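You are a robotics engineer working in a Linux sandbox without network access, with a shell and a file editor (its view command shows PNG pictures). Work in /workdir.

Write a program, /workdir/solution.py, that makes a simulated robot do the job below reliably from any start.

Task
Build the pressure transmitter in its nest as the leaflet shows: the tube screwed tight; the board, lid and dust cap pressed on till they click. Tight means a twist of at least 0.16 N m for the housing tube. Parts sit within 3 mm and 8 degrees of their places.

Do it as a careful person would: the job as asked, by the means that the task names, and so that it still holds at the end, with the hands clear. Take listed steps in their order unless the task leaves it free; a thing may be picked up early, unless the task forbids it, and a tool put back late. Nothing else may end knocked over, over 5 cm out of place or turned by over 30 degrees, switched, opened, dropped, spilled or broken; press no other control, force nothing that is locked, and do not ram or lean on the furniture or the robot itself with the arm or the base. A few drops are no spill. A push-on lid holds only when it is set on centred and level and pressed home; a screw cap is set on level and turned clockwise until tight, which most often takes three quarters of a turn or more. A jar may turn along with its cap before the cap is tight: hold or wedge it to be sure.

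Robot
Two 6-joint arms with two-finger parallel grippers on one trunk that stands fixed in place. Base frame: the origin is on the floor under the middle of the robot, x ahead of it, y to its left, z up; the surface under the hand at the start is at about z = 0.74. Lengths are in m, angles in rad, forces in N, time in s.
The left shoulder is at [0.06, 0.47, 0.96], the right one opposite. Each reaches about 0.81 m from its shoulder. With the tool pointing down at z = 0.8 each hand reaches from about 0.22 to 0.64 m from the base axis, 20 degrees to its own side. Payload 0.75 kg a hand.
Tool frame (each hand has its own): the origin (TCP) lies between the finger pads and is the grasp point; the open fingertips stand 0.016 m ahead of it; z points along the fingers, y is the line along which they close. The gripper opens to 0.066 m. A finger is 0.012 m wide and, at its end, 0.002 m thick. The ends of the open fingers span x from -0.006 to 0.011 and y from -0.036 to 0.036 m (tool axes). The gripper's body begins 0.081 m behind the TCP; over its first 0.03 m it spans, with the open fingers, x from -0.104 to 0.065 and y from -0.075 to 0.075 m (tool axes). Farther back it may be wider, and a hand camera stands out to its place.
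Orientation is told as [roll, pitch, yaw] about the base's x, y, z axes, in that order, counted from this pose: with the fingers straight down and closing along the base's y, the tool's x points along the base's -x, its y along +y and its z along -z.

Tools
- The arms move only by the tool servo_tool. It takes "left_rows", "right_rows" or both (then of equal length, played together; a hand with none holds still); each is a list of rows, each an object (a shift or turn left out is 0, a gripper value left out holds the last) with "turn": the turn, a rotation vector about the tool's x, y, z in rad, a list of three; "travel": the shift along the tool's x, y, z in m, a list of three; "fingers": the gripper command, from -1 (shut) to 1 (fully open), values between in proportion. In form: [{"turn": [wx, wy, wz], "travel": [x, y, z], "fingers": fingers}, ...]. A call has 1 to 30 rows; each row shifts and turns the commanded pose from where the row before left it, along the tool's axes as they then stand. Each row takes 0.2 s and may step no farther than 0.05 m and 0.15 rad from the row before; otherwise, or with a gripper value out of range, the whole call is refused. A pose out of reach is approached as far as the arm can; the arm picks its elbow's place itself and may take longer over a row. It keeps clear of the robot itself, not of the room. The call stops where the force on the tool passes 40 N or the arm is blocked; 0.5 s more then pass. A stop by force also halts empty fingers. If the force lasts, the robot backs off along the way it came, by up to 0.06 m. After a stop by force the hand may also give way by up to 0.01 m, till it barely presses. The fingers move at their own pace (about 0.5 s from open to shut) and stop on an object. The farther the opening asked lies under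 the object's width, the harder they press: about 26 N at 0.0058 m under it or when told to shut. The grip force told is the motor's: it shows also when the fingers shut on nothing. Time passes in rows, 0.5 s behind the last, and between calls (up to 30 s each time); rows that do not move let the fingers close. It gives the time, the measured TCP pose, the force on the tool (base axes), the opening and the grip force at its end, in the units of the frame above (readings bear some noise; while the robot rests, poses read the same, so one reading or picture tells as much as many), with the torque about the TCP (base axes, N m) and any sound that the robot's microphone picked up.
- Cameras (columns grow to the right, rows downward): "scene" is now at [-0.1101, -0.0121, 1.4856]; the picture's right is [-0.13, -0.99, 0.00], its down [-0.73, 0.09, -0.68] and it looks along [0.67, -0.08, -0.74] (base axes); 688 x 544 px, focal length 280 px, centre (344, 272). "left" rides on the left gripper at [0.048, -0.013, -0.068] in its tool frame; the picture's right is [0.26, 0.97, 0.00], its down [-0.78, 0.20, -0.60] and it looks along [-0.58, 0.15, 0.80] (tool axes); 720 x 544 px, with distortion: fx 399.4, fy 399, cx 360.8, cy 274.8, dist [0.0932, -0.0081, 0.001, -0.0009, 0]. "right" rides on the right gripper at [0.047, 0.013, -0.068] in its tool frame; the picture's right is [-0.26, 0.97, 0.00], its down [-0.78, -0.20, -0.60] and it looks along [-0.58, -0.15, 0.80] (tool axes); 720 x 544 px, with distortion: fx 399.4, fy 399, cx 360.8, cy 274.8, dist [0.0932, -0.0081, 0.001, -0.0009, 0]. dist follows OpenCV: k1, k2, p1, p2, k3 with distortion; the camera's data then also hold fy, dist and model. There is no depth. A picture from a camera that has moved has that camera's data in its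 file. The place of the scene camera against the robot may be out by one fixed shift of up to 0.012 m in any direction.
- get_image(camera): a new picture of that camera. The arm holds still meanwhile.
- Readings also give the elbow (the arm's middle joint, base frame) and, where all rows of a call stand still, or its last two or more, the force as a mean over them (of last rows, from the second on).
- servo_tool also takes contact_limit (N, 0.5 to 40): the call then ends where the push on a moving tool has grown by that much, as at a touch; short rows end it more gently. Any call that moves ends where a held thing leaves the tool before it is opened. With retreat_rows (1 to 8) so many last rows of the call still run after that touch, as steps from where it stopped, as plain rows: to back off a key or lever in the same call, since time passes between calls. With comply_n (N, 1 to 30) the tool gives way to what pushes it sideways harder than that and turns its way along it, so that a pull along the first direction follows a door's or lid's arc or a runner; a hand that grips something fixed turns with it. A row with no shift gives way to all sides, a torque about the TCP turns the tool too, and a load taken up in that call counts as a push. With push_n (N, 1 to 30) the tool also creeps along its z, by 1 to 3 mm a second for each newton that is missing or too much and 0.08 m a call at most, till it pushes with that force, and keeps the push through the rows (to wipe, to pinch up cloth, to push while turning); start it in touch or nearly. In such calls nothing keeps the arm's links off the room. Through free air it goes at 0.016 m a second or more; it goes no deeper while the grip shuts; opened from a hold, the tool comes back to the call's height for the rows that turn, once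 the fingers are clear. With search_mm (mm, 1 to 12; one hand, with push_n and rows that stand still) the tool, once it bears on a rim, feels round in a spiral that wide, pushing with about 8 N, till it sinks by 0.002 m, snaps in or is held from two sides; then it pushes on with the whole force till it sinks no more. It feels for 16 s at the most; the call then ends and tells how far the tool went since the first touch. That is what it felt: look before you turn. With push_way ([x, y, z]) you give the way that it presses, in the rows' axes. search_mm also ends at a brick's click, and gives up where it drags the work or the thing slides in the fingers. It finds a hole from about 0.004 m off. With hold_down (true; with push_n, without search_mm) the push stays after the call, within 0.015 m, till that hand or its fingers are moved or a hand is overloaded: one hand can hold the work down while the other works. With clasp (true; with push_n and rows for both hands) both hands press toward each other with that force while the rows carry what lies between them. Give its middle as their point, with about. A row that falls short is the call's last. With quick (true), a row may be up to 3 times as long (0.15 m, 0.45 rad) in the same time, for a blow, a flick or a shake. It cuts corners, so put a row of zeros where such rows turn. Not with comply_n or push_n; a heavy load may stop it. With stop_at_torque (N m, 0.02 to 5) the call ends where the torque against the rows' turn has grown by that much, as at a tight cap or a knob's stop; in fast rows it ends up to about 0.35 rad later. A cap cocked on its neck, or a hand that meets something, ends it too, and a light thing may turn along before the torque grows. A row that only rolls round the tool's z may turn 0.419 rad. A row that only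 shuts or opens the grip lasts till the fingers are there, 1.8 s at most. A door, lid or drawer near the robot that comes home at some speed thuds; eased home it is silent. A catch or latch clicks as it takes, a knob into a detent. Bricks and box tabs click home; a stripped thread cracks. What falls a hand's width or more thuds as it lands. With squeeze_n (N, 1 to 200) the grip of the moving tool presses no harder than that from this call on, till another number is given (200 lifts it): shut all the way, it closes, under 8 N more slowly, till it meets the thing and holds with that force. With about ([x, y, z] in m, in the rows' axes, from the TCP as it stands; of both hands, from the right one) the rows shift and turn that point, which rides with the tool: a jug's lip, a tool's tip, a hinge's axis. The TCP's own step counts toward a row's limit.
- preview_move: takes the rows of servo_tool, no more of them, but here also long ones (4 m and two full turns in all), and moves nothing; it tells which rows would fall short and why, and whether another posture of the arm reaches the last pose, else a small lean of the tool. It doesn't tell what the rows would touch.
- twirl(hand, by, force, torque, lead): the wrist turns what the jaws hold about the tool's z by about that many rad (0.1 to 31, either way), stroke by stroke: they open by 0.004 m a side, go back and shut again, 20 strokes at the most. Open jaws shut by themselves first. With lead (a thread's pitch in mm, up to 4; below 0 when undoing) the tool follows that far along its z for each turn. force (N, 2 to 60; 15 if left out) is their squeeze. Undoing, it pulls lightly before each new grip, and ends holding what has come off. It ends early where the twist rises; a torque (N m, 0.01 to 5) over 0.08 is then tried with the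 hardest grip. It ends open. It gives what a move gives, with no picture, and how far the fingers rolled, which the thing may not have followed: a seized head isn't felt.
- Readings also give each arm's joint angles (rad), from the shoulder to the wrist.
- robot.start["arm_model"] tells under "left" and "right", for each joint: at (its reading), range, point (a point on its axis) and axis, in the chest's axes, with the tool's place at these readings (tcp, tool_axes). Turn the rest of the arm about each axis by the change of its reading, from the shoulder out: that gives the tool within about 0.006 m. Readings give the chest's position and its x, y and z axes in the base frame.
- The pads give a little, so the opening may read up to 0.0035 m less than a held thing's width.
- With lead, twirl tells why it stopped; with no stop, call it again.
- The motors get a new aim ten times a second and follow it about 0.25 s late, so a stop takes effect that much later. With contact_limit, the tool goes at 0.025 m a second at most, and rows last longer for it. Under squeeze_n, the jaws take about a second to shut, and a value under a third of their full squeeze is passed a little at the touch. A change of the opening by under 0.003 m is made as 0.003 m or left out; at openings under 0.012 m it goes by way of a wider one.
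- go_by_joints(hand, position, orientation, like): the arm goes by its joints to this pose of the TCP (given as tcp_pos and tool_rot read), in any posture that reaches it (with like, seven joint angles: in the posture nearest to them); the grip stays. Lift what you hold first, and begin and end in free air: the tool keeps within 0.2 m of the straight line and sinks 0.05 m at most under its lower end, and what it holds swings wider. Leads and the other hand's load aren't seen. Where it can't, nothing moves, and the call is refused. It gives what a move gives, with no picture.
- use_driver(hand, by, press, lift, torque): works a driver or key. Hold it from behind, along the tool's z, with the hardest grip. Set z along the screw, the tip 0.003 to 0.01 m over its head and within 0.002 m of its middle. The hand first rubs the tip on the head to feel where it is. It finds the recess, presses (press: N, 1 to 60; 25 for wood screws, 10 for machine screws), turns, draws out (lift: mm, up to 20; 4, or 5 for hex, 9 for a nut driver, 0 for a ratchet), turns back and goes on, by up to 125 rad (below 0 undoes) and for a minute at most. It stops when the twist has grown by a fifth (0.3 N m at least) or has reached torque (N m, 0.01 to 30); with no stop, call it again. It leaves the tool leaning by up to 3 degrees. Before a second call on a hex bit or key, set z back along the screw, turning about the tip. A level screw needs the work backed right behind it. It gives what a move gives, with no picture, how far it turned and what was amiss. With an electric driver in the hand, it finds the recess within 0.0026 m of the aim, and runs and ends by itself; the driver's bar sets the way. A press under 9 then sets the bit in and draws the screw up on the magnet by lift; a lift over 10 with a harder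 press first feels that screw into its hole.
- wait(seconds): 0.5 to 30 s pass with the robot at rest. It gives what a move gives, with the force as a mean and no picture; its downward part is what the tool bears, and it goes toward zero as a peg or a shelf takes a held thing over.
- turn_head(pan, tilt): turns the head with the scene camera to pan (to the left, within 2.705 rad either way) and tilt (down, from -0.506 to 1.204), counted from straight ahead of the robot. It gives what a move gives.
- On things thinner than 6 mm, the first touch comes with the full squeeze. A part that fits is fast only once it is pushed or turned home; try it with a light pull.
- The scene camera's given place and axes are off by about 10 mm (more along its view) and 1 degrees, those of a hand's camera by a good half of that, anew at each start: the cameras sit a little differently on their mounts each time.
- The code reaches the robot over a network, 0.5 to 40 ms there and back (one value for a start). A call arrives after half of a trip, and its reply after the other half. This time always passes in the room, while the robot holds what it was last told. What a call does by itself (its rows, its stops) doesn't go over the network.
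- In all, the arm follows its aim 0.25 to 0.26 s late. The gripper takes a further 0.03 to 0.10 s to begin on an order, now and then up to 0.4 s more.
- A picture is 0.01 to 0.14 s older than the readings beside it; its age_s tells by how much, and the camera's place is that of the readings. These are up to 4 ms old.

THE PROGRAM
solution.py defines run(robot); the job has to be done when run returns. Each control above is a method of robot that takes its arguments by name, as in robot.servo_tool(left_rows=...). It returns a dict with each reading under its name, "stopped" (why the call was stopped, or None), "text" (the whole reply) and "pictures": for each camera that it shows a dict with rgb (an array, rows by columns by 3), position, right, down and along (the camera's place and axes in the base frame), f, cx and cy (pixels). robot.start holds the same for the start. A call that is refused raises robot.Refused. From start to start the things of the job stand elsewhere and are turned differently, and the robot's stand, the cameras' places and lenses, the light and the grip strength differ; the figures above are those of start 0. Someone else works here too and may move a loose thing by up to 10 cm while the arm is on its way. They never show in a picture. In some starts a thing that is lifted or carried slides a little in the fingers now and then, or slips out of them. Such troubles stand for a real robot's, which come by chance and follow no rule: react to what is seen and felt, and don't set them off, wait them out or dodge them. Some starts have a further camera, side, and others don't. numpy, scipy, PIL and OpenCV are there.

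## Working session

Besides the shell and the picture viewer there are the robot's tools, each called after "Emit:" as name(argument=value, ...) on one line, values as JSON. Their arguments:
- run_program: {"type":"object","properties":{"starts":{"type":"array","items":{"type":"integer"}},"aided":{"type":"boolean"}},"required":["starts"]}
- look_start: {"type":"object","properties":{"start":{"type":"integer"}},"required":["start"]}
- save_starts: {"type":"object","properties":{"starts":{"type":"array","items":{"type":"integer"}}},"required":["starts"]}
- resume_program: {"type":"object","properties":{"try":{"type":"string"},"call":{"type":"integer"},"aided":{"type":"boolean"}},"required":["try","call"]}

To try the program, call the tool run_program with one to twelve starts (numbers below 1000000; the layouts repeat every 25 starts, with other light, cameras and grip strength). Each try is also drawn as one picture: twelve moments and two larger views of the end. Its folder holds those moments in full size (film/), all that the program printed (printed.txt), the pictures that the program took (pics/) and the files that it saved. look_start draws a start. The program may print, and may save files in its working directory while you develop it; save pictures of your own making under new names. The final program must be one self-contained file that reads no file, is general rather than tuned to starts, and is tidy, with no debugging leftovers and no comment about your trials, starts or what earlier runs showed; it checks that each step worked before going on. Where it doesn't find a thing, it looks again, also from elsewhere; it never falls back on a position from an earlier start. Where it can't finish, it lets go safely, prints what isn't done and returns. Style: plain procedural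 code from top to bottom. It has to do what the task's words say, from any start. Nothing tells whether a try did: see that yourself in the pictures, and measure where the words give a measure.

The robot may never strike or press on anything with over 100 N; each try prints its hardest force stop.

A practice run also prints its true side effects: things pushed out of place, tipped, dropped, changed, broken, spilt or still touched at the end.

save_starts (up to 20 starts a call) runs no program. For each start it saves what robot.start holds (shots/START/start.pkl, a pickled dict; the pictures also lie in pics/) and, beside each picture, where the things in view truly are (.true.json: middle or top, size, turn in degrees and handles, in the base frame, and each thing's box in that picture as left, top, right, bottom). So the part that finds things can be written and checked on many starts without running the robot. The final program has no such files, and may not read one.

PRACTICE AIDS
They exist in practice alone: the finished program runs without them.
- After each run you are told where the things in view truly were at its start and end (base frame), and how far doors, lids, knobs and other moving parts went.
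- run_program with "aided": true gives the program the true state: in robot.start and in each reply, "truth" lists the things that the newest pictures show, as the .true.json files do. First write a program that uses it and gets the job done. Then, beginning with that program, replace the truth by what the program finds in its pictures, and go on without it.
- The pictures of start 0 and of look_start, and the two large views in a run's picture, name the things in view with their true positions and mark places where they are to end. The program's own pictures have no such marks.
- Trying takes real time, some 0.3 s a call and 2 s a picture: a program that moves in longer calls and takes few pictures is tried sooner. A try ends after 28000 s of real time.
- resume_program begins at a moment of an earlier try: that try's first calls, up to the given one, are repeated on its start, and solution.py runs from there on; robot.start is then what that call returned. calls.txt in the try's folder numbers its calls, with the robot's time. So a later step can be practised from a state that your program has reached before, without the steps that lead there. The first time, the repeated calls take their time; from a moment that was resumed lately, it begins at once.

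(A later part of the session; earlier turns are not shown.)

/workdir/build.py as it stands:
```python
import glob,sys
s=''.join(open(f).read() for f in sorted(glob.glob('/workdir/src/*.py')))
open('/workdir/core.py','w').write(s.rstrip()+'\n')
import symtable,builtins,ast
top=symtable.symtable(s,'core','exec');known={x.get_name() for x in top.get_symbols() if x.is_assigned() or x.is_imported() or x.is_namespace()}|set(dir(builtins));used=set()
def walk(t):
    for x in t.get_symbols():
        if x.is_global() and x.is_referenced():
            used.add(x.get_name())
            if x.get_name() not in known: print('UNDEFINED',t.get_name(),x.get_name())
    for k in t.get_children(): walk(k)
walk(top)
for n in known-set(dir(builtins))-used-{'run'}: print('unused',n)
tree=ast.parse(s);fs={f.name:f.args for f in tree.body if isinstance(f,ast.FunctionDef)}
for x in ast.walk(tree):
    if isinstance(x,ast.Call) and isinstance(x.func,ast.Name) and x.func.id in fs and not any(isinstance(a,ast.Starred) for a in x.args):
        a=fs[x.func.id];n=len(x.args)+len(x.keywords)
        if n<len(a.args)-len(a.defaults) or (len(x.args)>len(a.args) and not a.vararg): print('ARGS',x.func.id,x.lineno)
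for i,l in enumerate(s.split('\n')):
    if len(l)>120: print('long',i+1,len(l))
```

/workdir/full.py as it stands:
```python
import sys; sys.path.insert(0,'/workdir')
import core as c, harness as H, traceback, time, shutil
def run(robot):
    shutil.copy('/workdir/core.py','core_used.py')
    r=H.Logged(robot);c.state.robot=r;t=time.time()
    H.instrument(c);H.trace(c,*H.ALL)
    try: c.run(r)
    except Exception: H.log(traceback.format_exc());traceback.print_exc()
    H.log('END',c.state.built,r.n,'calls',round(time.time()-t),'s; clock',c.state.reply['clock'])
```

```bash
cd /workdir && cp solution.py /workdir/fallback_056.py && python3 build.py && cp full.py solution.py && cat src/10_head.py src/20_shapes.py src/30_arm.py
```

```text
"""Builds the pressure transmitter in its nest.

The arms are first calibrated on the nest, which is screwed to the bench. Each part is then found, gripped,
measured in the fingers by both hand cameras, set on the stack and checked there. Poses are 4x4 matrices in the
base frame, in metres; shapes are given in millimetres.
"""
import contextlib
import functools
import itertools
from types import SimpleNamespace

import cv2
import numpy as np
from scipy.optimize import least_squares
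from scipy.spatial import ConvexHull
from scipy.spatial.transform import Rotation

MM = 0.001
DEG = np.pi / 180
BENCH = 0.74
PLATE_FRONT, PLATE_HEIGHT = 0.174, 0.1
HANDS = ("left", "right")
OTHER = {"left": "right", "right": "left"}
SIDE = {"left": 1, "right": -1}
UP = np.array([0.0, 0.0, 1.0])

state = SimpleNamespace()


class Stuck(Exception):
    """The job cannot go on."""


class Lost(Exception):
    """The part in work is not where it was thought to be, or cannot be brought where it should go."""


# ---------------------------------------------------------------- poses

def turn(vector):
    return cv2.Rodrigues(np.array(vector, float))[0]


def frame(axes=np.eye(3), place=(0, 0, 0)):
    pose = np.eye(4)
    pose[:3, :3], pose[:3, 3] = axes, place
    return pose


def inverse(pose):
    return frame(pose[:3, :3].T, -pose[:3, :3].T @ pose[:3, 3])


def apply(pose, points):
    return np.asarray(points) @ pose[:3, :3].T + pose[:3, 3]


def shift(x=0.0, y=0.0, z=0.0):
    return frame(place=(x, y, z))


def spin(angle):
    return frame(turn([0, 0, angle]))


def nudge(change):
    """The pose of a shift and a rotation vector."""
    return frame(turn(change[3:6]), change[:3])


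def change_of(pose):
    return np.r_[pose[:3, 3], Rotation.from_matrix(pose[:3, :3]).as_rotvec()]


def blend(start, end, share):
    rotation = change_of(inverse(start) @ end)[3:]
    return frame(start[:3, :3] @ turn(rotation * share), start[:3, 3] + share * (end[:3, 3] - start[:3, 3]))


def yaw_of(pose):
    return np.arctan2(pose[1, 0], pose[0, 0])


def wrap(angle, period=2 * np.pi):
    return (angle + period / 2) % period - period / 2


def lean_of(pose):
    return np.arccos(np.clip(pose[2, 2], -1, 1))


def about(point, pose):
    """A motion that is made about a point instead of the origin."""
    return shift(*point) @ pose @ shift(*-point)


# ---------------------------------------------------------------- shapes

def lathe(profile, sides=36, at=(0, 0), phase=0.0):
    """The corners of a round solid, from (diameter, height) pairs."""
    a = phase + np.arange(sides) * 2 * np.pi / sides
    return np.vstack([np.c_[at[0] + d / 2 * np.cos(a), at[1] + d / 2 * np.sin(a), np.full(sides, z)]
                      for d, z in profile])


def disc(diameter, low, high, sides=36, at=(0, 0)):
    return lathe([(diameter, low), (diameter, high)], sides, at)


def hexagon(*profile):
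    """A six-sided solid, from (width across flats, height) pairs."""
    return lathe([(flats / np.cos(30 * DEG), z) for flats, z in profile], 6, phase=30 * DEG)


def block(xs, ys, zs):
    return np.array(list(itertools.product(xs, ys, zs)), float)


def shape(*solids, crease=56):
    """A union of convex solids: their face planes, and each edge with the two faces that meet in it.

    Edges show in a picture on the outline, and where the faces meet at more than the crease angle.
    """
    ends, faces, planes = [], [], []
    for corners in solids:
        hull = ConvexHull(corners * MM)
        equations = hull.equations
        planes.append(equations[np.unique(equations.round(6), axis=0, return_index=True)[1]])
        for i, j in np.ndindex(hull.neighbors.shape):
            k = hull.neighbors[i, j]
            if k > i and equations[i, :3] @ equations[k, :3] < 0.9999:
                ends.append(hull.points[np.delete(hull.simplices[i], j)])
                faces.append(equations[[i, k]])
    faces = np.array(faces)
    corners = np.vstack(solids) * MM
    middle = (corners.min(0) + corners.max(0)) / 2
    return SimpleNamespace(solids=[s * MM for s in solids], corners=corners, planes=planes, ends=np.array(ends),
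                           faces=faces, sharp=(faces[:, 0, :3] * faces[:, 1, :3]).sum(1) < np.cos(crease * DEG),
                           middle=middle, radius=np.linalg.norm(corners - middle, axis=1).max())


SHAPES = {
    "nest": shape(block((-54.9, 54.9), (-42, 42), (0, 8.2)), hexagon((59.1, 8.2), (59.1, 35.2)),
                  hexagon((41.7, 35.2), (41.7, 35.23)),
                  *[disc(9.6, 8.2, 11.5, 16, (x, y)) for x in (-45, 45) for y in (-32, 32)]),
    "holder": shape(block((-65, 65), (-30, 30), (0, 21.6)), disc(22.4, 21.6, 21.63, 24, (-36, 0)),
                    disc(15.9, 21.6, 30, 20, (10, 0)), disc(11, 30, 34.5, 20, (10, 0)),
                    block((30, 60), (-6, 6), (21.6, 30.4))),
    "port": shape(disc(20.8, 0, 17.9), hexagon((39.4, 17.9), (41.4, 19.2), (41.4, 32.9), (39.4, 34.2)),
                  lathe([(34.2, 34.2), (34.2, 42.9), (31.8, 44)]), lathe([(12.2, 44), (12.2, 50.8), (9.6, 52.2)], 24),
                  disc(2.6, 52.2, 52.23, 12), crease=40),
    "gasket": shape(lathe([(17.6 + 4.4 * np.cos(a), 2.2 + 2.2 * np.sin(a)) for a in np.arange(-3, 4) * 30 * DEG])),
    "cell": shape(lathe([(25.9, 0), (25.9, 13), (24.7, 13.6)]), disc(16.8, 13.6, 13.63), disc(8, 13.63, 13.66, 24),
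                  disc(12.6, -0.03, 0, 24)),
    "carrier": shape(disc(31.9, 0, 10.9), disc(26.4, -0.03, 0),
                     *[block((9.5 * s, 14.7 * s), (-3.95, 3.95), (10.9, 24.8)) for s in (-1, 1)]),
    "board": shape(block((-12, 12), (-0.8, 0.8), (0, 37.6))),
    "tube": shape(lathe([(41.5, 0), (41.5, 11.4), (40, 12)]), disc(40, 12, 80), disc(34, 80, 80.03),
                  disc(35, -0.03, 0)),
    "lid": shape(disc(32, 0, 6.9), lathe([(39.7, 6.9), (39.7, 15.3), (36.8, 17)]),
                 lathe([(11.9, 17), (11.9, 28), (10.4, 28.8)], 24)),
    "cap": shape(lathe([(18.9, 0), (18.9, 0.9), (17.2, 14.7), (15.6, 15.7)]), disc(12.8, -0.03, 0, 24)),
    "mouth": shape(disc(34, -0.1, 0.1)),
    "plate": shape(block((-300, PLATE_FRONT / MM), (-800, 800), (0, PLATE_HEIGHT / MM))),
    "finger": shape(np.array([[-1.5, 0, 17], [8.5, 0, 17.8], [-1.5, 2, 17], [8.5, 2, 17.5], [-26, 7, -50],
                              [36, 7, -50], [-26, 30, -50], [36, 32, -50], [14.3, 17.3, -15]])),
}

# The three straight edges that the hand's camera sees of a fingertip, in the tool frame with the fingers shut.
TIP_EDGES = MM * np.array([[(0.5, -0.09, 17.25), (6.5, 0.03, 17.48)], [(-3.31, 0.24, 13.8), (-13.69, 3.13, -15)],
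                           [(8.29, 3.11, 14.55), (12.94, 13.05, -8.4)]])

# ---------------------------------------------------------------- arms
# Joints: waist, shoulder, elbow, forearm roll, wrist pitch, wrist roll, counted alike for both arms.

SHOULDER = {hand: np.array([0.06, 0.47 * SIDE[hand], 0.96]) for hand in HANDS}
UPPER_ARM, FOREARM, HAND_LENGTH = np.array([0.05955, 0, 0.3]), 0.3, 0.2
DOWN = np.diag([-1.0, 1.0, -1.0])
FLANGE = turn([0, -np.pi / 2, 0]) @ DOWN
LOWEST = np.array([-1.8, -1.0, 0.47, -2.6, 0.22, -2.9])
HIGHEST = np.array([1.8, 1.19, 2.9, 2.6, 2.1, 2.9])
STIFFNESS = np.array([250.0, 280.0, 230.0, 25.0, 45.0, 10.0])
MIRROR = {hand: np.array([-side, 1, 1, -side, 1, -side]) for hand, side in SIDE.items()}
OPEN = 0.066
PINCH = np.array([3.5, 0, 16]) * MM


def chain(hand, joints):
    """The tool's pose, the joints' axes and a point on each."""
    axes, points = [], []
    rotation, place = np.eye(3), SHOULDER[hand]
    links = (np.zeros(3), UPPER_ARM, [FOREARM, 0, 0], np.zeros(3), np.zeros(3), [HAND_LENGTH, 0, 0])
    for axis, angle, link in zip((2, 1, 1, 0, 1, 0), joints - [0, 0, np.pi / 2, 0, 0, 0], links):
        axes.append(rotation[:, axis])
        points.append(place)
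        rotation = rotation @ turn(np.eye(3)[axis] * angle)
        place = place + rotation @ link
    return frame(rotation @ FLANGE, place), np.array(axes), np.array(points)


def jacobian(hand, joints, point):
    _, axes, points = chain(hand, joints)
    return np.vstack([np.cross(axes, point - points).T, axes.T])


def solve_joints(hand, poses):
    """The joint angles for one tool pose or many; out of reach the elbow reads 0."""
    wrist = poses[..., :3, 3] - HAND_LENGTH * poses[..., :3, 2] - SHOULDER[hand]
    waist = np.arctan2(wrist[..., 1], wrist[..., 0])
    span, upper = np.linalg.norm(wrist, axis=-1), np.linalg.norm(UPPER_ARM)
    bend = np.arccos(np.clip((span ** 2 - upper ** 2 - FOREARM ** 2) / (2 * upper * FOREARM), -1, 1))
    crook = np.arctan2(UPPER_ARM[0], UPPER_ARM[2])
    shoulder = np.arccos(wrist[..., 2] / span) - crook - np.arctan2(FOREARM * np.sin(bend),
                                                                    upper + FOREARM * np.cos(bend))
    elbow = bend + crook
    forearm = Rotation.from_euler("ZY", np.c_[waist.ravel(), (shoulder + elbow).ravel() - np.pi / 2]).inv()
    m = forearm.as_matrix().reshape(waist.shape + (3, 3)) @ poses[..., :3, :3] @ FLANGE.T
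    return np.stack([waist, shoulder, np.where(bend > 0, elbow, 0), np.arctan2(m[..., 1, 0], -m[..., 2, 0]),
                     np.arccos(np.clip(m[..., 0, 0], -1, 1)), np.arctan2(m[..., 0, 1], m[..., 0, 2])], -1)


def levers(hand, joints):
    """How far the hand's weight hangs out from each joint."""
    tool = chain(hand, joints)[0]
    return -jacobian(hand, joints, apply(tool, [0, 0, -0.12]))[2]


def true_joints(hand, joints, errors=None):
    """The links' angles at these motor readings: each is off by a constant and sags with its lever."""
    errors = state.errors[hand] if errors is None else errors
    return joints + errors[:6] + errors[6:12] * (levers(hand, joints) - [0, 0.4, 0.25, 0, 0, 0])


def motor_joints(hand, tool):
    joints = solve_joints(hand, tool)
    motors = joints - state.errors[hand][:6]
    return np.clip(motors - (true_joints(hand, motors) - joints), -3, HIGHEST + 0.03)


def read_pose(reply, hand):
    return frame(Rotation.from_euler("xyz", reply[hand + "_tool_rot"]).as_matrix() @ DOWN, reply[hand + "_tcp_pos"])


def read_joints(hand):
    """The motors' angles: their coarse readings, refined by the tool's pose."""
    joints = np.delete(state.reply[hand + "_joint angles"], 2) * MIRROR[hand]
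    rough, read = chain(hand, joints)[0], read_pose(state.reply, hand)
    miss = np.r_[read[:3, 3] - rough[:3, 3], change_of(read @ inverse(rough))[3:]]
    weights = np.array([8, 8, 8, 0.6, 0.6, 0.6])
    rates = weights[:, None] * jacobian(hand, joints, rough[:3, 3])
    return joints + np.linalg.solve(rates.T @ rates + np.eye(6), rates.T @ (weights * miss))


def tool_pose(hand):
    return chain(hand, true_joints(hand, read_joints(hand)))[0]


def opening(hand):
    return state.reply[hand + "_opening"]


def reachable(hand, poses):
    joints = solve_joints(hand, poses) - state.errors[hand][:6]
    return ((joints > LOWEST) & (joints < HIGHEST)).all(-1)


def bearing(hand, point):
    return np.arctan2(point[1] - SHOULDER[hand][1], point[0] - SHOULDER[hand][0])


def slanted(heading, slant, place=(0, 0, 0)):
    """A tool pose whose fingers lean from straight down toward a heading, the camera behind them."""
    return frame(turn([0, 0, heading]) @ turn([0, -slant, 0]) @ DOWN, place)


def play(hand, aims, step=0.03, fingers=None, **options):
    """Sends the motors through these joint aims. The commanded pose is kept track of."""
    rows, joints = [], state.aim[hand]
    pose = chain(hand, joints)[0]
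    for aim in aims:
        count = 1
        while True:
            poses = [chain(hand, joints + (aim - joints) * (i + 1) / count)[0] for i in range(count)]
            moves = np.array([change_of(inverse(a) @ b) for a, b in zip([pose] + poses, poses)])
            excess = max(np.linalg.norm(moves[:, :3], axis=1).max() / step,
                         np.linalg.norm(moves[:, 3:], axis=1).max() / min(0.14, 6 * step))
            if excess <= 1:
                break
            count = int(np.ceil(count * excess))
        rows += [{"travel": move[:3].tolist(), "turn": move[3:].tolist()} for move in moves]
        joints, pose = aim, poses[-1]
    if fingers is not None:
        rows[0]["fingers"] = float(np.clip(2 * fingers / OPEN - 1, -1, 1))
    state.aim[hand], way = joints, joints - state.aim[hand]
    for first in range(0, len(rows), 30):
        state.reply = state.robot.servo_tool(**{hand + "_rows": rows[first:first + 30]}, **options)
        state.clicks += any(sound in state.reply["text"].partition("heard:")[2] for sound in ("snap", "click"))
        stopped = state.reply["stopped"]
        if stopped or "out of reach" in state.reply["text"]:
            state.aim[hand] = read_joints(hand) if stopped else aim_for(hand, read_joints(hand), way)
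            state.adrift.add(hand)
            if stopped and "left the tool" in stopped and hand in state.held:
                raise Lost
            return False
    return True


def give(hand, joints, force):
    """How far the joints yield to a force on the fingertips."""
    return jacobian(hand, joints, apply(chain(hand, joints)[0], PINCH))[:3].T @ force / STIFFNESS


def lags(hand, joints):
    """How far each joint trails its aim while it slides backward (row 0) and forward (row 1)."""
    lever = levers(hand, joints)
    weight = PARTS[state.held[hand][0]].weight if hand in state.held else 0
    return (MM * np.array([[3, 72 * lever[1], 16, 3.5, 6, 4.5], [-2.5, 14 * lever[1], -3, -3.5, -6, -4.5]])
            + give(hand, joints, -weight * UP) + state.lag_change[hand])


def learn_lags(hand, goal, way):
    miss = np.clip(read_joints(hand) - goal, -5 * MM, 5 * MM)
    state.lag_change[hand] = np.clip(state.lag_change[hand] + 0.3 * np.array([miss * (way < 0), miss * (way > 0)]),
                                     -15 * MM, 15 * MM)


def aim_for(hand, goal, way):
    """An aim that leads each moving joint by its friction, and leaves the others in the middle of their play."""
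    back, forward = lags(hand, goal)
    return goal - (back + forward + np.sign(way) * (forward - back)) / 2


def follow(hand, goals, step=0.03, **options):
    """Takes the motors through these joint goals."""
    aims = [aim_for(hand, goal, goal - last) for last, goal in zip([read_joints(hand)] + goals, goals)]
    return play(hand, aims + aims[-1:], step, **options)


def glide(hand, goal, step=0.03, **options):
    """Moves the tool along a straight line."""
    start = tool_pose(hand)
    move = change_of(inverse(start) @ goal)
    count = int(max(np.linalg.norm(move[:3]) / step, np.linalg.norm(move[3:]) / min(0.14, 6 * step)) * 1.15) + 1
    return follow(hand, [motor_joints(hand, blend(start, goal, (i + 1) / count)) for i in range(count)], step,
                  **options)


def miss_of(hand, goal, point):
    """The shift of a point of the tool, and the turn, that are left to a goal pose."""
    tool = tool_pose(hand)
    return np.r_[apply(goal, point) - apply(tool, point), change_of(goal @ inverse(tool))[3:]]


def inch(hand, goal, point, push=0.0, learn=True):
    """One small step, with a push downward. Joints that would hardly move stay, and the others make up for them."""
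    joints = read_joints(hand)
    weights = 1 / (MM * np.array([0.15, 0.15, 0.5, 8, 8, 8]))
    rates = weights[:, None] * jacobian(hand, true_joints(hand, joints), apply(tool_pose(hand), point))
    miss = weights * np.clip(miss_of(hand, goal, point), *np.outer([-1, 1], np.repeat([8 * MM, 5 * DEG], 3)))
    free = np.ones(6, bool)
    for least in ([0, 0, 8, 0, 0, 0], [1.2, 1.5, 0, 0, 0, 0], [0, 0, 0, 1, 1, 6], np.zeros(6)):
        move = np.zeros(6)
        move[free] = np.linalg.lstsq(rates[:, free], miss, rcond=None)[0]
        free &= np.abs(move) >= MM * np.array(least)
    move /= max(1, np.abs(move).max() / 0.12)
    aim = aim_for(hand, joints + move, move) + give(hand, joints, -push * UP)
    done = play(hand, [aim, aim])
    if done and learn:
        learn_lags(hand, joints + move, move)
    return done


def settle(hand, goal, point=PINCH, within=0.6 * MM, tries=10):
    """Brings a point of the tool to rest on its goal. Each try scatters anew, so the wish is eased as they go."""
    def there():
        return np.linalg.norm(miss_of(hand, goal, point) * [1, 1, 0.4, 0.02, 0.02, 0.02]) < within * (1 + count / tries)

    if not reachable(hand, goal):
        return False
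    anchor(hand)
    for count in range(2 * tries):
        if there() and bear(hand, 0) and there():
            return True
        if not inch(hand, goal, point):
            return False
    return np.linalg.norm(miss_of(hand, goal, point)[:3]) < 4 * MM


def bear(hand, push, torque=0.0):
    """Stays in place, bearing down with a force and twisting clockwise about the upright with a torque."""
    joints = read_joints(hand)
    yielded = give(hand, joints, -push * UP) - chain(hand, joints)[1][:, 2] * torque / STIFFNESS
    return play(hand, [aim_for(hand, joints, np.where(np.abs(yielded) > 2 * MM, yielded, 0)) + yielded] * 3)


def set_fingers(hand, width, squeeze=200):
    return play(hand, [state.aim[hand]], fingers=width, squeeze_n=squeeze)


def swing(hand, goal):
    """Goes by the joints through free air. This also fixes the commanded pose anew."""
    joints = motor_joints(hand, goal)
    joints = joints - lags(hand, joints).mean(0)
    pose = chain(hand, joints)[0]
    try:
        state.reply = state.robot.go_by_joints(
            hand=hand, position=pose[:3, 3].tolist(), like=np.insert(joints * MIRROR[hand], 2, 0).tolist(),
            orientation=Rotation.from_matrix(pose[:3, :3] @ DOWN).as_euler("xyz").tolist())
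    except state.robot.Refused:
        return follow(hand, [joints])
    if state.reply["stopped"]:
        state.aim[hand] = read_joints(hand)
        state.adrift.add(hand)
        return False
    state.aim[hand] = joints
    state.adrift.discard(hand)
    return True


def anchor(hand):
    """After a stop the commanded pose is known only roughly; it is fixed anew where the tool is."""
    if hand in state.adrift:
        swing(hand, tool_pose(hand))
```

Emit:
run_program(starts=[98,94,97], aided=true)

```text
start 98: the program ran to its end; ended at 1025 s after 708 calls; force stops 0; side effects: none; picture: runs/057_start98/film.png
truly, at the start (base frame, m): pressure port middle [0.427, 0.084, 0.766], turned -110.0 degrees; sealing gasket middle [0.428, 0.221, 0.772], turned -76.0 degrees; measuring cell middle [0.481, -0.117, 0.747], turned -12.0 degrees; board carrier middle [0.553, 0.345, 0.752], turned -37.0 degrees; circuit board middle [0.436, 0.187, 0.781], turned -76.0 degrees; housing tube middle [0.356, -0.079, 0.761], turned 151.0 degrees; connector lid middle [0.384, 0.011, 0.754], turned -158.0 degrees; dust cap middle [0.355, -0.177, 0.748], turned -141.0 degrees; parts holder middle [0.425, 0.23, 0.757], turned -76.0 degrees; transmitter leaflet middle [0.699, -0.107, 0.873], turned -92.0 degrees
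truly, at the end (base frame, m): pressure port middle [0.45, 0.0, 0.777], turned -151.0 degrees; housing tube middle [0.45, 0.0, 0.825], turned 179.0 degrees; connector lid middle [0.45, 0.0, 0.873], turned -143.0 degrees; dust cap middle [0.45, 0.0, 0.883], turned -121.0 degrees; parts holder middle [0.426, 0.23, 0.757], turned -76.0 degrees
The transmitter is built.

start 94: the program ran to its end; ended at 1320 s after 929 calls; force stops 0; side effects: none; picture: runs/057_start94/film.png
truly, at the start (base frame, m): pressure port middle [0.316, 0.06, 0.766], turned -44.0 degrees; sealing gasket middle [0.462, -0.007, 0.772], turned -68.0 degrees; measuring cell middle [0.605, 0.105, 0.747], turned 4.0 degrees; board carrier middle [0.566, 0.015, 0.752], turned 113.0 degrees; circuit board middle [0.475, -0.04, 0.781], turned -68.0 degrees; housing tube middle [0.531, -0.298, 0.76], turned 5.0 degrees; connector lid middle [0.362, -0.141, 0.754], turned 60.0 degrees; dust cap middle [0.45, -0.513, 0.748], turned -92.0 degrees; parts holder middle [0.458, 0.002, 0.757], turned -68.0 degrees; transmitter leaflet middle [0.739, -0.265, 0.873], turned -95.0 degrees
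truly, at the end (base frame, m): pressure port middle [0.5, -0.2, 0.777], turned -32.0 degrees; housing tube middle [0.5, -0.2, 0.825], turned 109.0 degrees; connector lid middle [0.5, -0.2, 0.873], turned 46.0 degrees; dust cap middle [0.5, -0.2, 0.883], turned -63.0 degrees
The transmitter is built.

start 97: the program ran to its end; ended at 1102 s after 764 calls; force stops 0; side effects: none; picture: runs/057_start97/film.png
truly, at the start (base frame, m): pressure port middle [0.577, 0.299, 0.766], turned 153.0 degrees; sealing gasket middle [0.553, 0.162, 0.772], turned -68.0 degrees; measuring cell middle [0.39, -0.039, 0.747], turned -137.0 degrees; board carrier middle [0.29, 0.142, 0.752], turned 20.0 degrees; circuit board middle [0.566, 0.129, 0.781], turned -68.0 degrees; housing tube middle [0.634, -0.33, 0.761], turned 26.0 degrees; connector lid middle [0.452, -0.22, 0.754], turned -133.0 degrees; parts holder middle [0.55, 0.171, 0.757], turned -68.0 degrees
truly, at the end (base frame, m): pressure port middle [0.5, 0.0, 0.777], turned -152.0 degrees; housing tube middle [0.5, 0.0, 0.825], turned -170.0 degrees; connector lid middle [0.5, 0.0, 0.873], turned -107.0 degrees; dust cap middle [0.5, 0.0, 0.883], turned 59.0 degrees
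The transmitter is built.
```

```bash
cd /workdir && cp core.py solution.py && ls runs/056_start98 && cat runs/056_start98/printed.txt && cat t30.py t35.py && grep -n "is_tight\|screw_tube\|set_fingers\|bear\|play" runs/057_start98/log.txt | tail -50
```

```text
calls.txt
film
film.png
pics
printed.txt
solution.py
Stopped: the tube has taken its thread but does not come tight on its seat.
Not done: tube, lid, cap.
import harness as H, numpy as np, glob, sys, pickle,re, core as c
from t29 import light
for p in sorted(sum([glob.glob(f'runs/{g}/log.txt') for g in sys.argv[2:]],[])):
    L=light(p.replace('log.txt','replies.pkl'));s=p[5:8]+'_'+p.split('start')[1].split('/')[0]
    for l in open(p):
        w=l.split()
        if len(w)>3 and w[1]=='bear' and '(4,' in l:
            n=int(w[0]);h=w[2];a,b=c.read_pose(L[n-1][2],h),c.read_pose(L[n][2],h);t=np.array(L[n][2][h+'_torque'])
            d=c.change_of(b@c.inverse(a))[3:]
            s+=f" [{np.degrees(d[2]):.1f}° {t@-b[:3,2]:.2f} {t[2]:.2f}]"
        if len(w)>3 and w[1]=='is_tight': s+=f" {w[3]} a{np.degrees(np.arccos(-b[2,2])):.0f} g{L[n][2][h+'_gripper_force']:.0f}\n      "
    print(s.rstrip())
import sys,numpy as np
from t29 import light
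for spec in sys.argv[1:]:
    run,a,b=spec.split(':');L=light(f'runs/{run}/replies.pkl')
    for i in range(int(a),int(b)+1):
        n,k,r=L[i]
        if n!='servo_tool': print(i,n);continue
        h='left' if 'left_rows' in k else 'right';rows=k[h+'_rows']
        print(i,h,len(rows),'rows',[round(1000*np.linalg.norm(x['travel'])) for x in rows],np.round(np.array(r[h+'_tcp_pos'])*1000,1),r[h+'_wrist_force'],'q',r[h+'_joint angles'],'w',r[h+'_opening'],(r['stopped'] or '')[:50],r['text'].partition('heard:')[2][:20].replace('\n',' '))
295:392 bear left True (0,) z[457.99   2.99 898.19] F[-2.7, 6.2, -3.5] twist 0.02 w39.5
343:438 bear left True (1,) z[458.2    2.38 827.17] F[-5.2, 7.6, 2.5] twist -0.07 w39.5
346:452 bear left True (0,) z[448.62   3.53 850.19] F[2.2, -2.6, -1.7] twist -0.02 w51.5
348:453 set_fingers left True -> 39.4 28.7N
350:459 bear left True (0,) z[448.79   3.13 849.33] F[-4.4, 6.3, -3.5] twist -0.06 w52.2
352:460 set_fingers left True -> 39.4 28.7N
354:466 bear left True (0,) z[448.46   3.23 848.89] F[0.0, -0.9, -1.9] twist -0.04 w52.2
356:467 set_fingers left True -> 39.3 29.0N
358:473 bear left True (0,) z[448.73   2.83 849.06] F[-4.2, 7.0, -1.9] twist -0.01 w52.2
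360:474 set_fingers left True -> 39.3 28.9N
362:480 bear left True (0,) z[448.4    2.8  852.51] F[-2.5, 5.5, -2.1] twist -0.00 w52.2
364:481 set_fingers left True -> 39.3 28.9N
366:487 bear left True (0,) z[448.75   2.98 850.49] F[-5.0, 6.8, -2.5] twist -0.04 w52.0
368:488 set_fingers left True -> 39.0 28.9N
369:493 bear left True (0,) z[449.18   2.91 852.97] F[1.4, -2.8, -0.9] twist -0.01 w52.0
371:494 set_fingers left True -> 39.0 29.6N
373:500 bear left True (0,) z[449.23   1.19 851.97] F[1.8, -0.9, -0.7] twist -0.03 w52.0
375:502 bear left True (0,) z[448.47   3.35 849.02] F[-4.5, 5.7, -2.5] twist -0.04 w52.0
377:503 set_fingers left True -> 39.0 28.6N
379:509 bear left True (0,) z[449.26   2.55 848.58] F[-4.8, 6.0, -2.2] twist 0.02 w52.0
381:510 set_fingers left True -> 39.0 29.3N
383:516 bear left True (0,) z[448.11   3.58 851.01] F[-0.5, -0.3, -2.2] twist 0.00 w52.0
385:517 set_fingers left True -> 39.0 28.4N
387:523 bear left True (0,) z[449.13   2.67 850.58] F[-6.5, 7.3, -2.4] twist -0.04 w52.0
389:524 set_fingers left True -> 39.0 29.0N
391:530 bear left True (0,) z[448.7    2.73 851.25] F[-4.0, 5.7, -3.0] twist 0.00 w52.0
393:531 set_fingers left True -> 39.0 28.7N
395:537 bear left True (0,) z[449.53   2.79 852.48] F[0.3, -1.7, -2.1] twist 0.00 w52.0
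397:538 set_fingers left True -> 39.0 28.9N
398:539 play left False stopped in row 3 (left hand): the torque grew by the amount asked; the commanded pose is now the measured one
399:540 bear left True (4, 0.45) z[448.08   3.72 853.1 ] F[1.1, -1.4, -0.5] twist 0.41 w39.0
400:540 is_tight left True 
401:541 bear left True (2,) z[448.12   3.61 853.01] F[2.6, -2.5, 0.5] twist 0.02 w39.0
402:543 screw_tube  True 
416:567 bear left True (0,) z[336.57  57.98 779.38] F[0.5, -1.0, -1.3] twist -0.05 w51.0
420:571 bear left True (0,) z[336.19  57.37 748.74] F[-0.8, 1.1, -1.7] twist -0.09 w51.0
422:572 set_fingers left True -> 38.4 28.9N
432:584 bear left True (0,) z[447.23   3.29 876.65] F[-2.2, 2.1, -2.7] twist -0.02 w38.4
434:586 bear left True (0,) z[448.02   2.47 878.73] F[1.4, -0.3, -1.6] twist 0.04 w38.4
447:601 bear left True (1,) z[450.07   0.63 867.58] F[-10.9, 12.9, 3.7] twist 0.05 w38.4
457:621 bear right True (0,) z[ 352.37 -176.11  767.61] F[0.4, -1.9, -1.5] twist 0.02 w28.6
461:625 bear right True (0,) z[ 353.02 -175.32  745.72] F[-1.4, 0.2, -0.5] twist 0.04 w28.6
463:626 set_fingers right True -> 17.2 14.0N
478:643 bear right True (0,) z[449.78   1.96 896.66] F[-4.7, -3.4, -2.4] twist 0.09 w17.2
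480:645 bear right True (0,) z[449.65   2.01 896.65] F[-4.3, -7.1, -3.2] twist -0.01 w17.2
482:647 bear right True (0,) z[447.62   1.92 898.03] F[-5.4, -8.0, -3.3] twist 0.04 w17.2
500:668 bear right True (1,) z[447.75   1.4  877.45] F[-7.0, -10.3, 0.3] twist -0.04 w17.0
503:678 set_fingers right True -> 0.0 22.6N
511:687 bear right True (0,) z[450.37   5.14 898.11] F[0.2, -0.2, 0.1] twist 0.01 w0.0
517:698 bear right True (1,) z[455.14   9.71 894.02] F[-8.7, -11.4, 1.6] twist -0.01 w0.0
```

```bash
cd /workdir && wc -l runs/056_start98/calls.txt && grep -n "stop_at_torque" runs/056_start98/calls.txt | cut -c1-260 | head -50
```

```text
808 runs/056_start98/calls.txt
```

```bash
cd /workdir && sed -n 400,470p runs/056_start98/calls.txt | cut -c1-220; echo ...; tail -30 runs/056_start98/calls.txt | cut -c1-200
```

```text
400 556.4 s servo_tool
401 557.4 s servo_tool
402 558.3 s servo_tool
403 559.4 s servo_tool
404 560.4 s servo_tool
405 561.3 s servo_tool
406 562.2 s servo_tool
407 563.2 s servo_tool
408 564.1 s servo_tool
409 565.0 s servo_tool
410 566.1 s servo_tool
411 567.0 s servo_tool
412 567.9 s servo_tool
413 569.0 s servo_tool
414 569.9 s servo_tool
415 570.8 s servo_tool
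416 571.8 s servo_tool
417 572.7 s servo_tool
418 573.6 s servo_tool
419 574.6 s servo_tool
420 575.5 s servo_tool
421 576.4 s servo_tool
422 577.4 s servo_tool
423 578.5 s servo_tool
424 579.4 s servo_tool
425 582.5 s servo_tool
426 583.5 s servo_tool
427 587.6 s servo_tool
428 589.5 s servo_tool
429 589.6 s get_image
430 589.6 s get_image
431 595.6 s servo_tool
432 596.3 s go_by_joints
433 597.2 s servo_tool
434 601.0 s servo_tool
435 603.0 s servo_tool
436 603.7 s go_by_joints
437 604.6 s servo_tool
438 605.6 s servo_tool
439 606.5 s servo_tool
440 607.6 s servo_tool
441 609.1 s servo_tool
442 613.4 s servo_tool
443 614.3 s servo_tool
444 617.9 s servo_tool
445 618.6 s go_by_joints
446 619.5 s servo_tool
447 620.6 s servo_tool
448 622.1 s servo_tool
449 626.8 s servo_tool
450 627.7 s servo_tool
451 631.3 s servo_tool
452 632.0 s go_by_joints
453 632.9 s servo_tool
454 634.0 s servo_tool
455 635.0 s servo_tool
456 639.7 s servo_tool
457 640.6 s servo_tool
458 644.1 s servo_tool
459 644.9 s go_by_joints
460 645.8 s servo_tool
461 646.9 s servo_tool
462 648.4 s servo_tool
463 652.7 s servo_tool
464 653.6 s servo_tool
465 657.2 s servo_tool
466 657.9 s go_by_joints
467 659.0 s servo_tool
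468 660.5 s servo_tool
469 666.0 s servo_tool
470 666.7 s servo_tool
...
779 1243.7 s servo_tool
780 1245.1 s servo_tool
781 1250.6 s servo_tool
782 1251.5 s servo_tool
783 1255.1 s servo_tool
784 1255.8 s go_by_joints
785 1256.7 s servo_tool
786 1257.9 s servo_tool
787 1258.8 s servo_tool
788 1263.1 s servo_tool
789 1264.0 s servo_tool
790 1267.6 s servo_tool
791 1268.3 s go_by_joints
792 1269.2 s servo_tool
793 1270.4 s servo_tool
794 1271.8 s servo_tool
795 1277.3 s servo_tool
796 1278.2 s servo_tool
797 1281.8 s servo_tool
798 1282.7 s servo_tool
799 1285.3 s servo_tool
800 1286.5 s servo_tool
801 1289.5 s servo_tool
802 1294.2 s servo_tool
803 1294.2 s get_image
804 1294.3 s get_image
805 1300.0 s servo_tool
806 1300.8 s go_by_joints
807 1305.5 s servo_tool
808 1306.3 s go_by_joints
```

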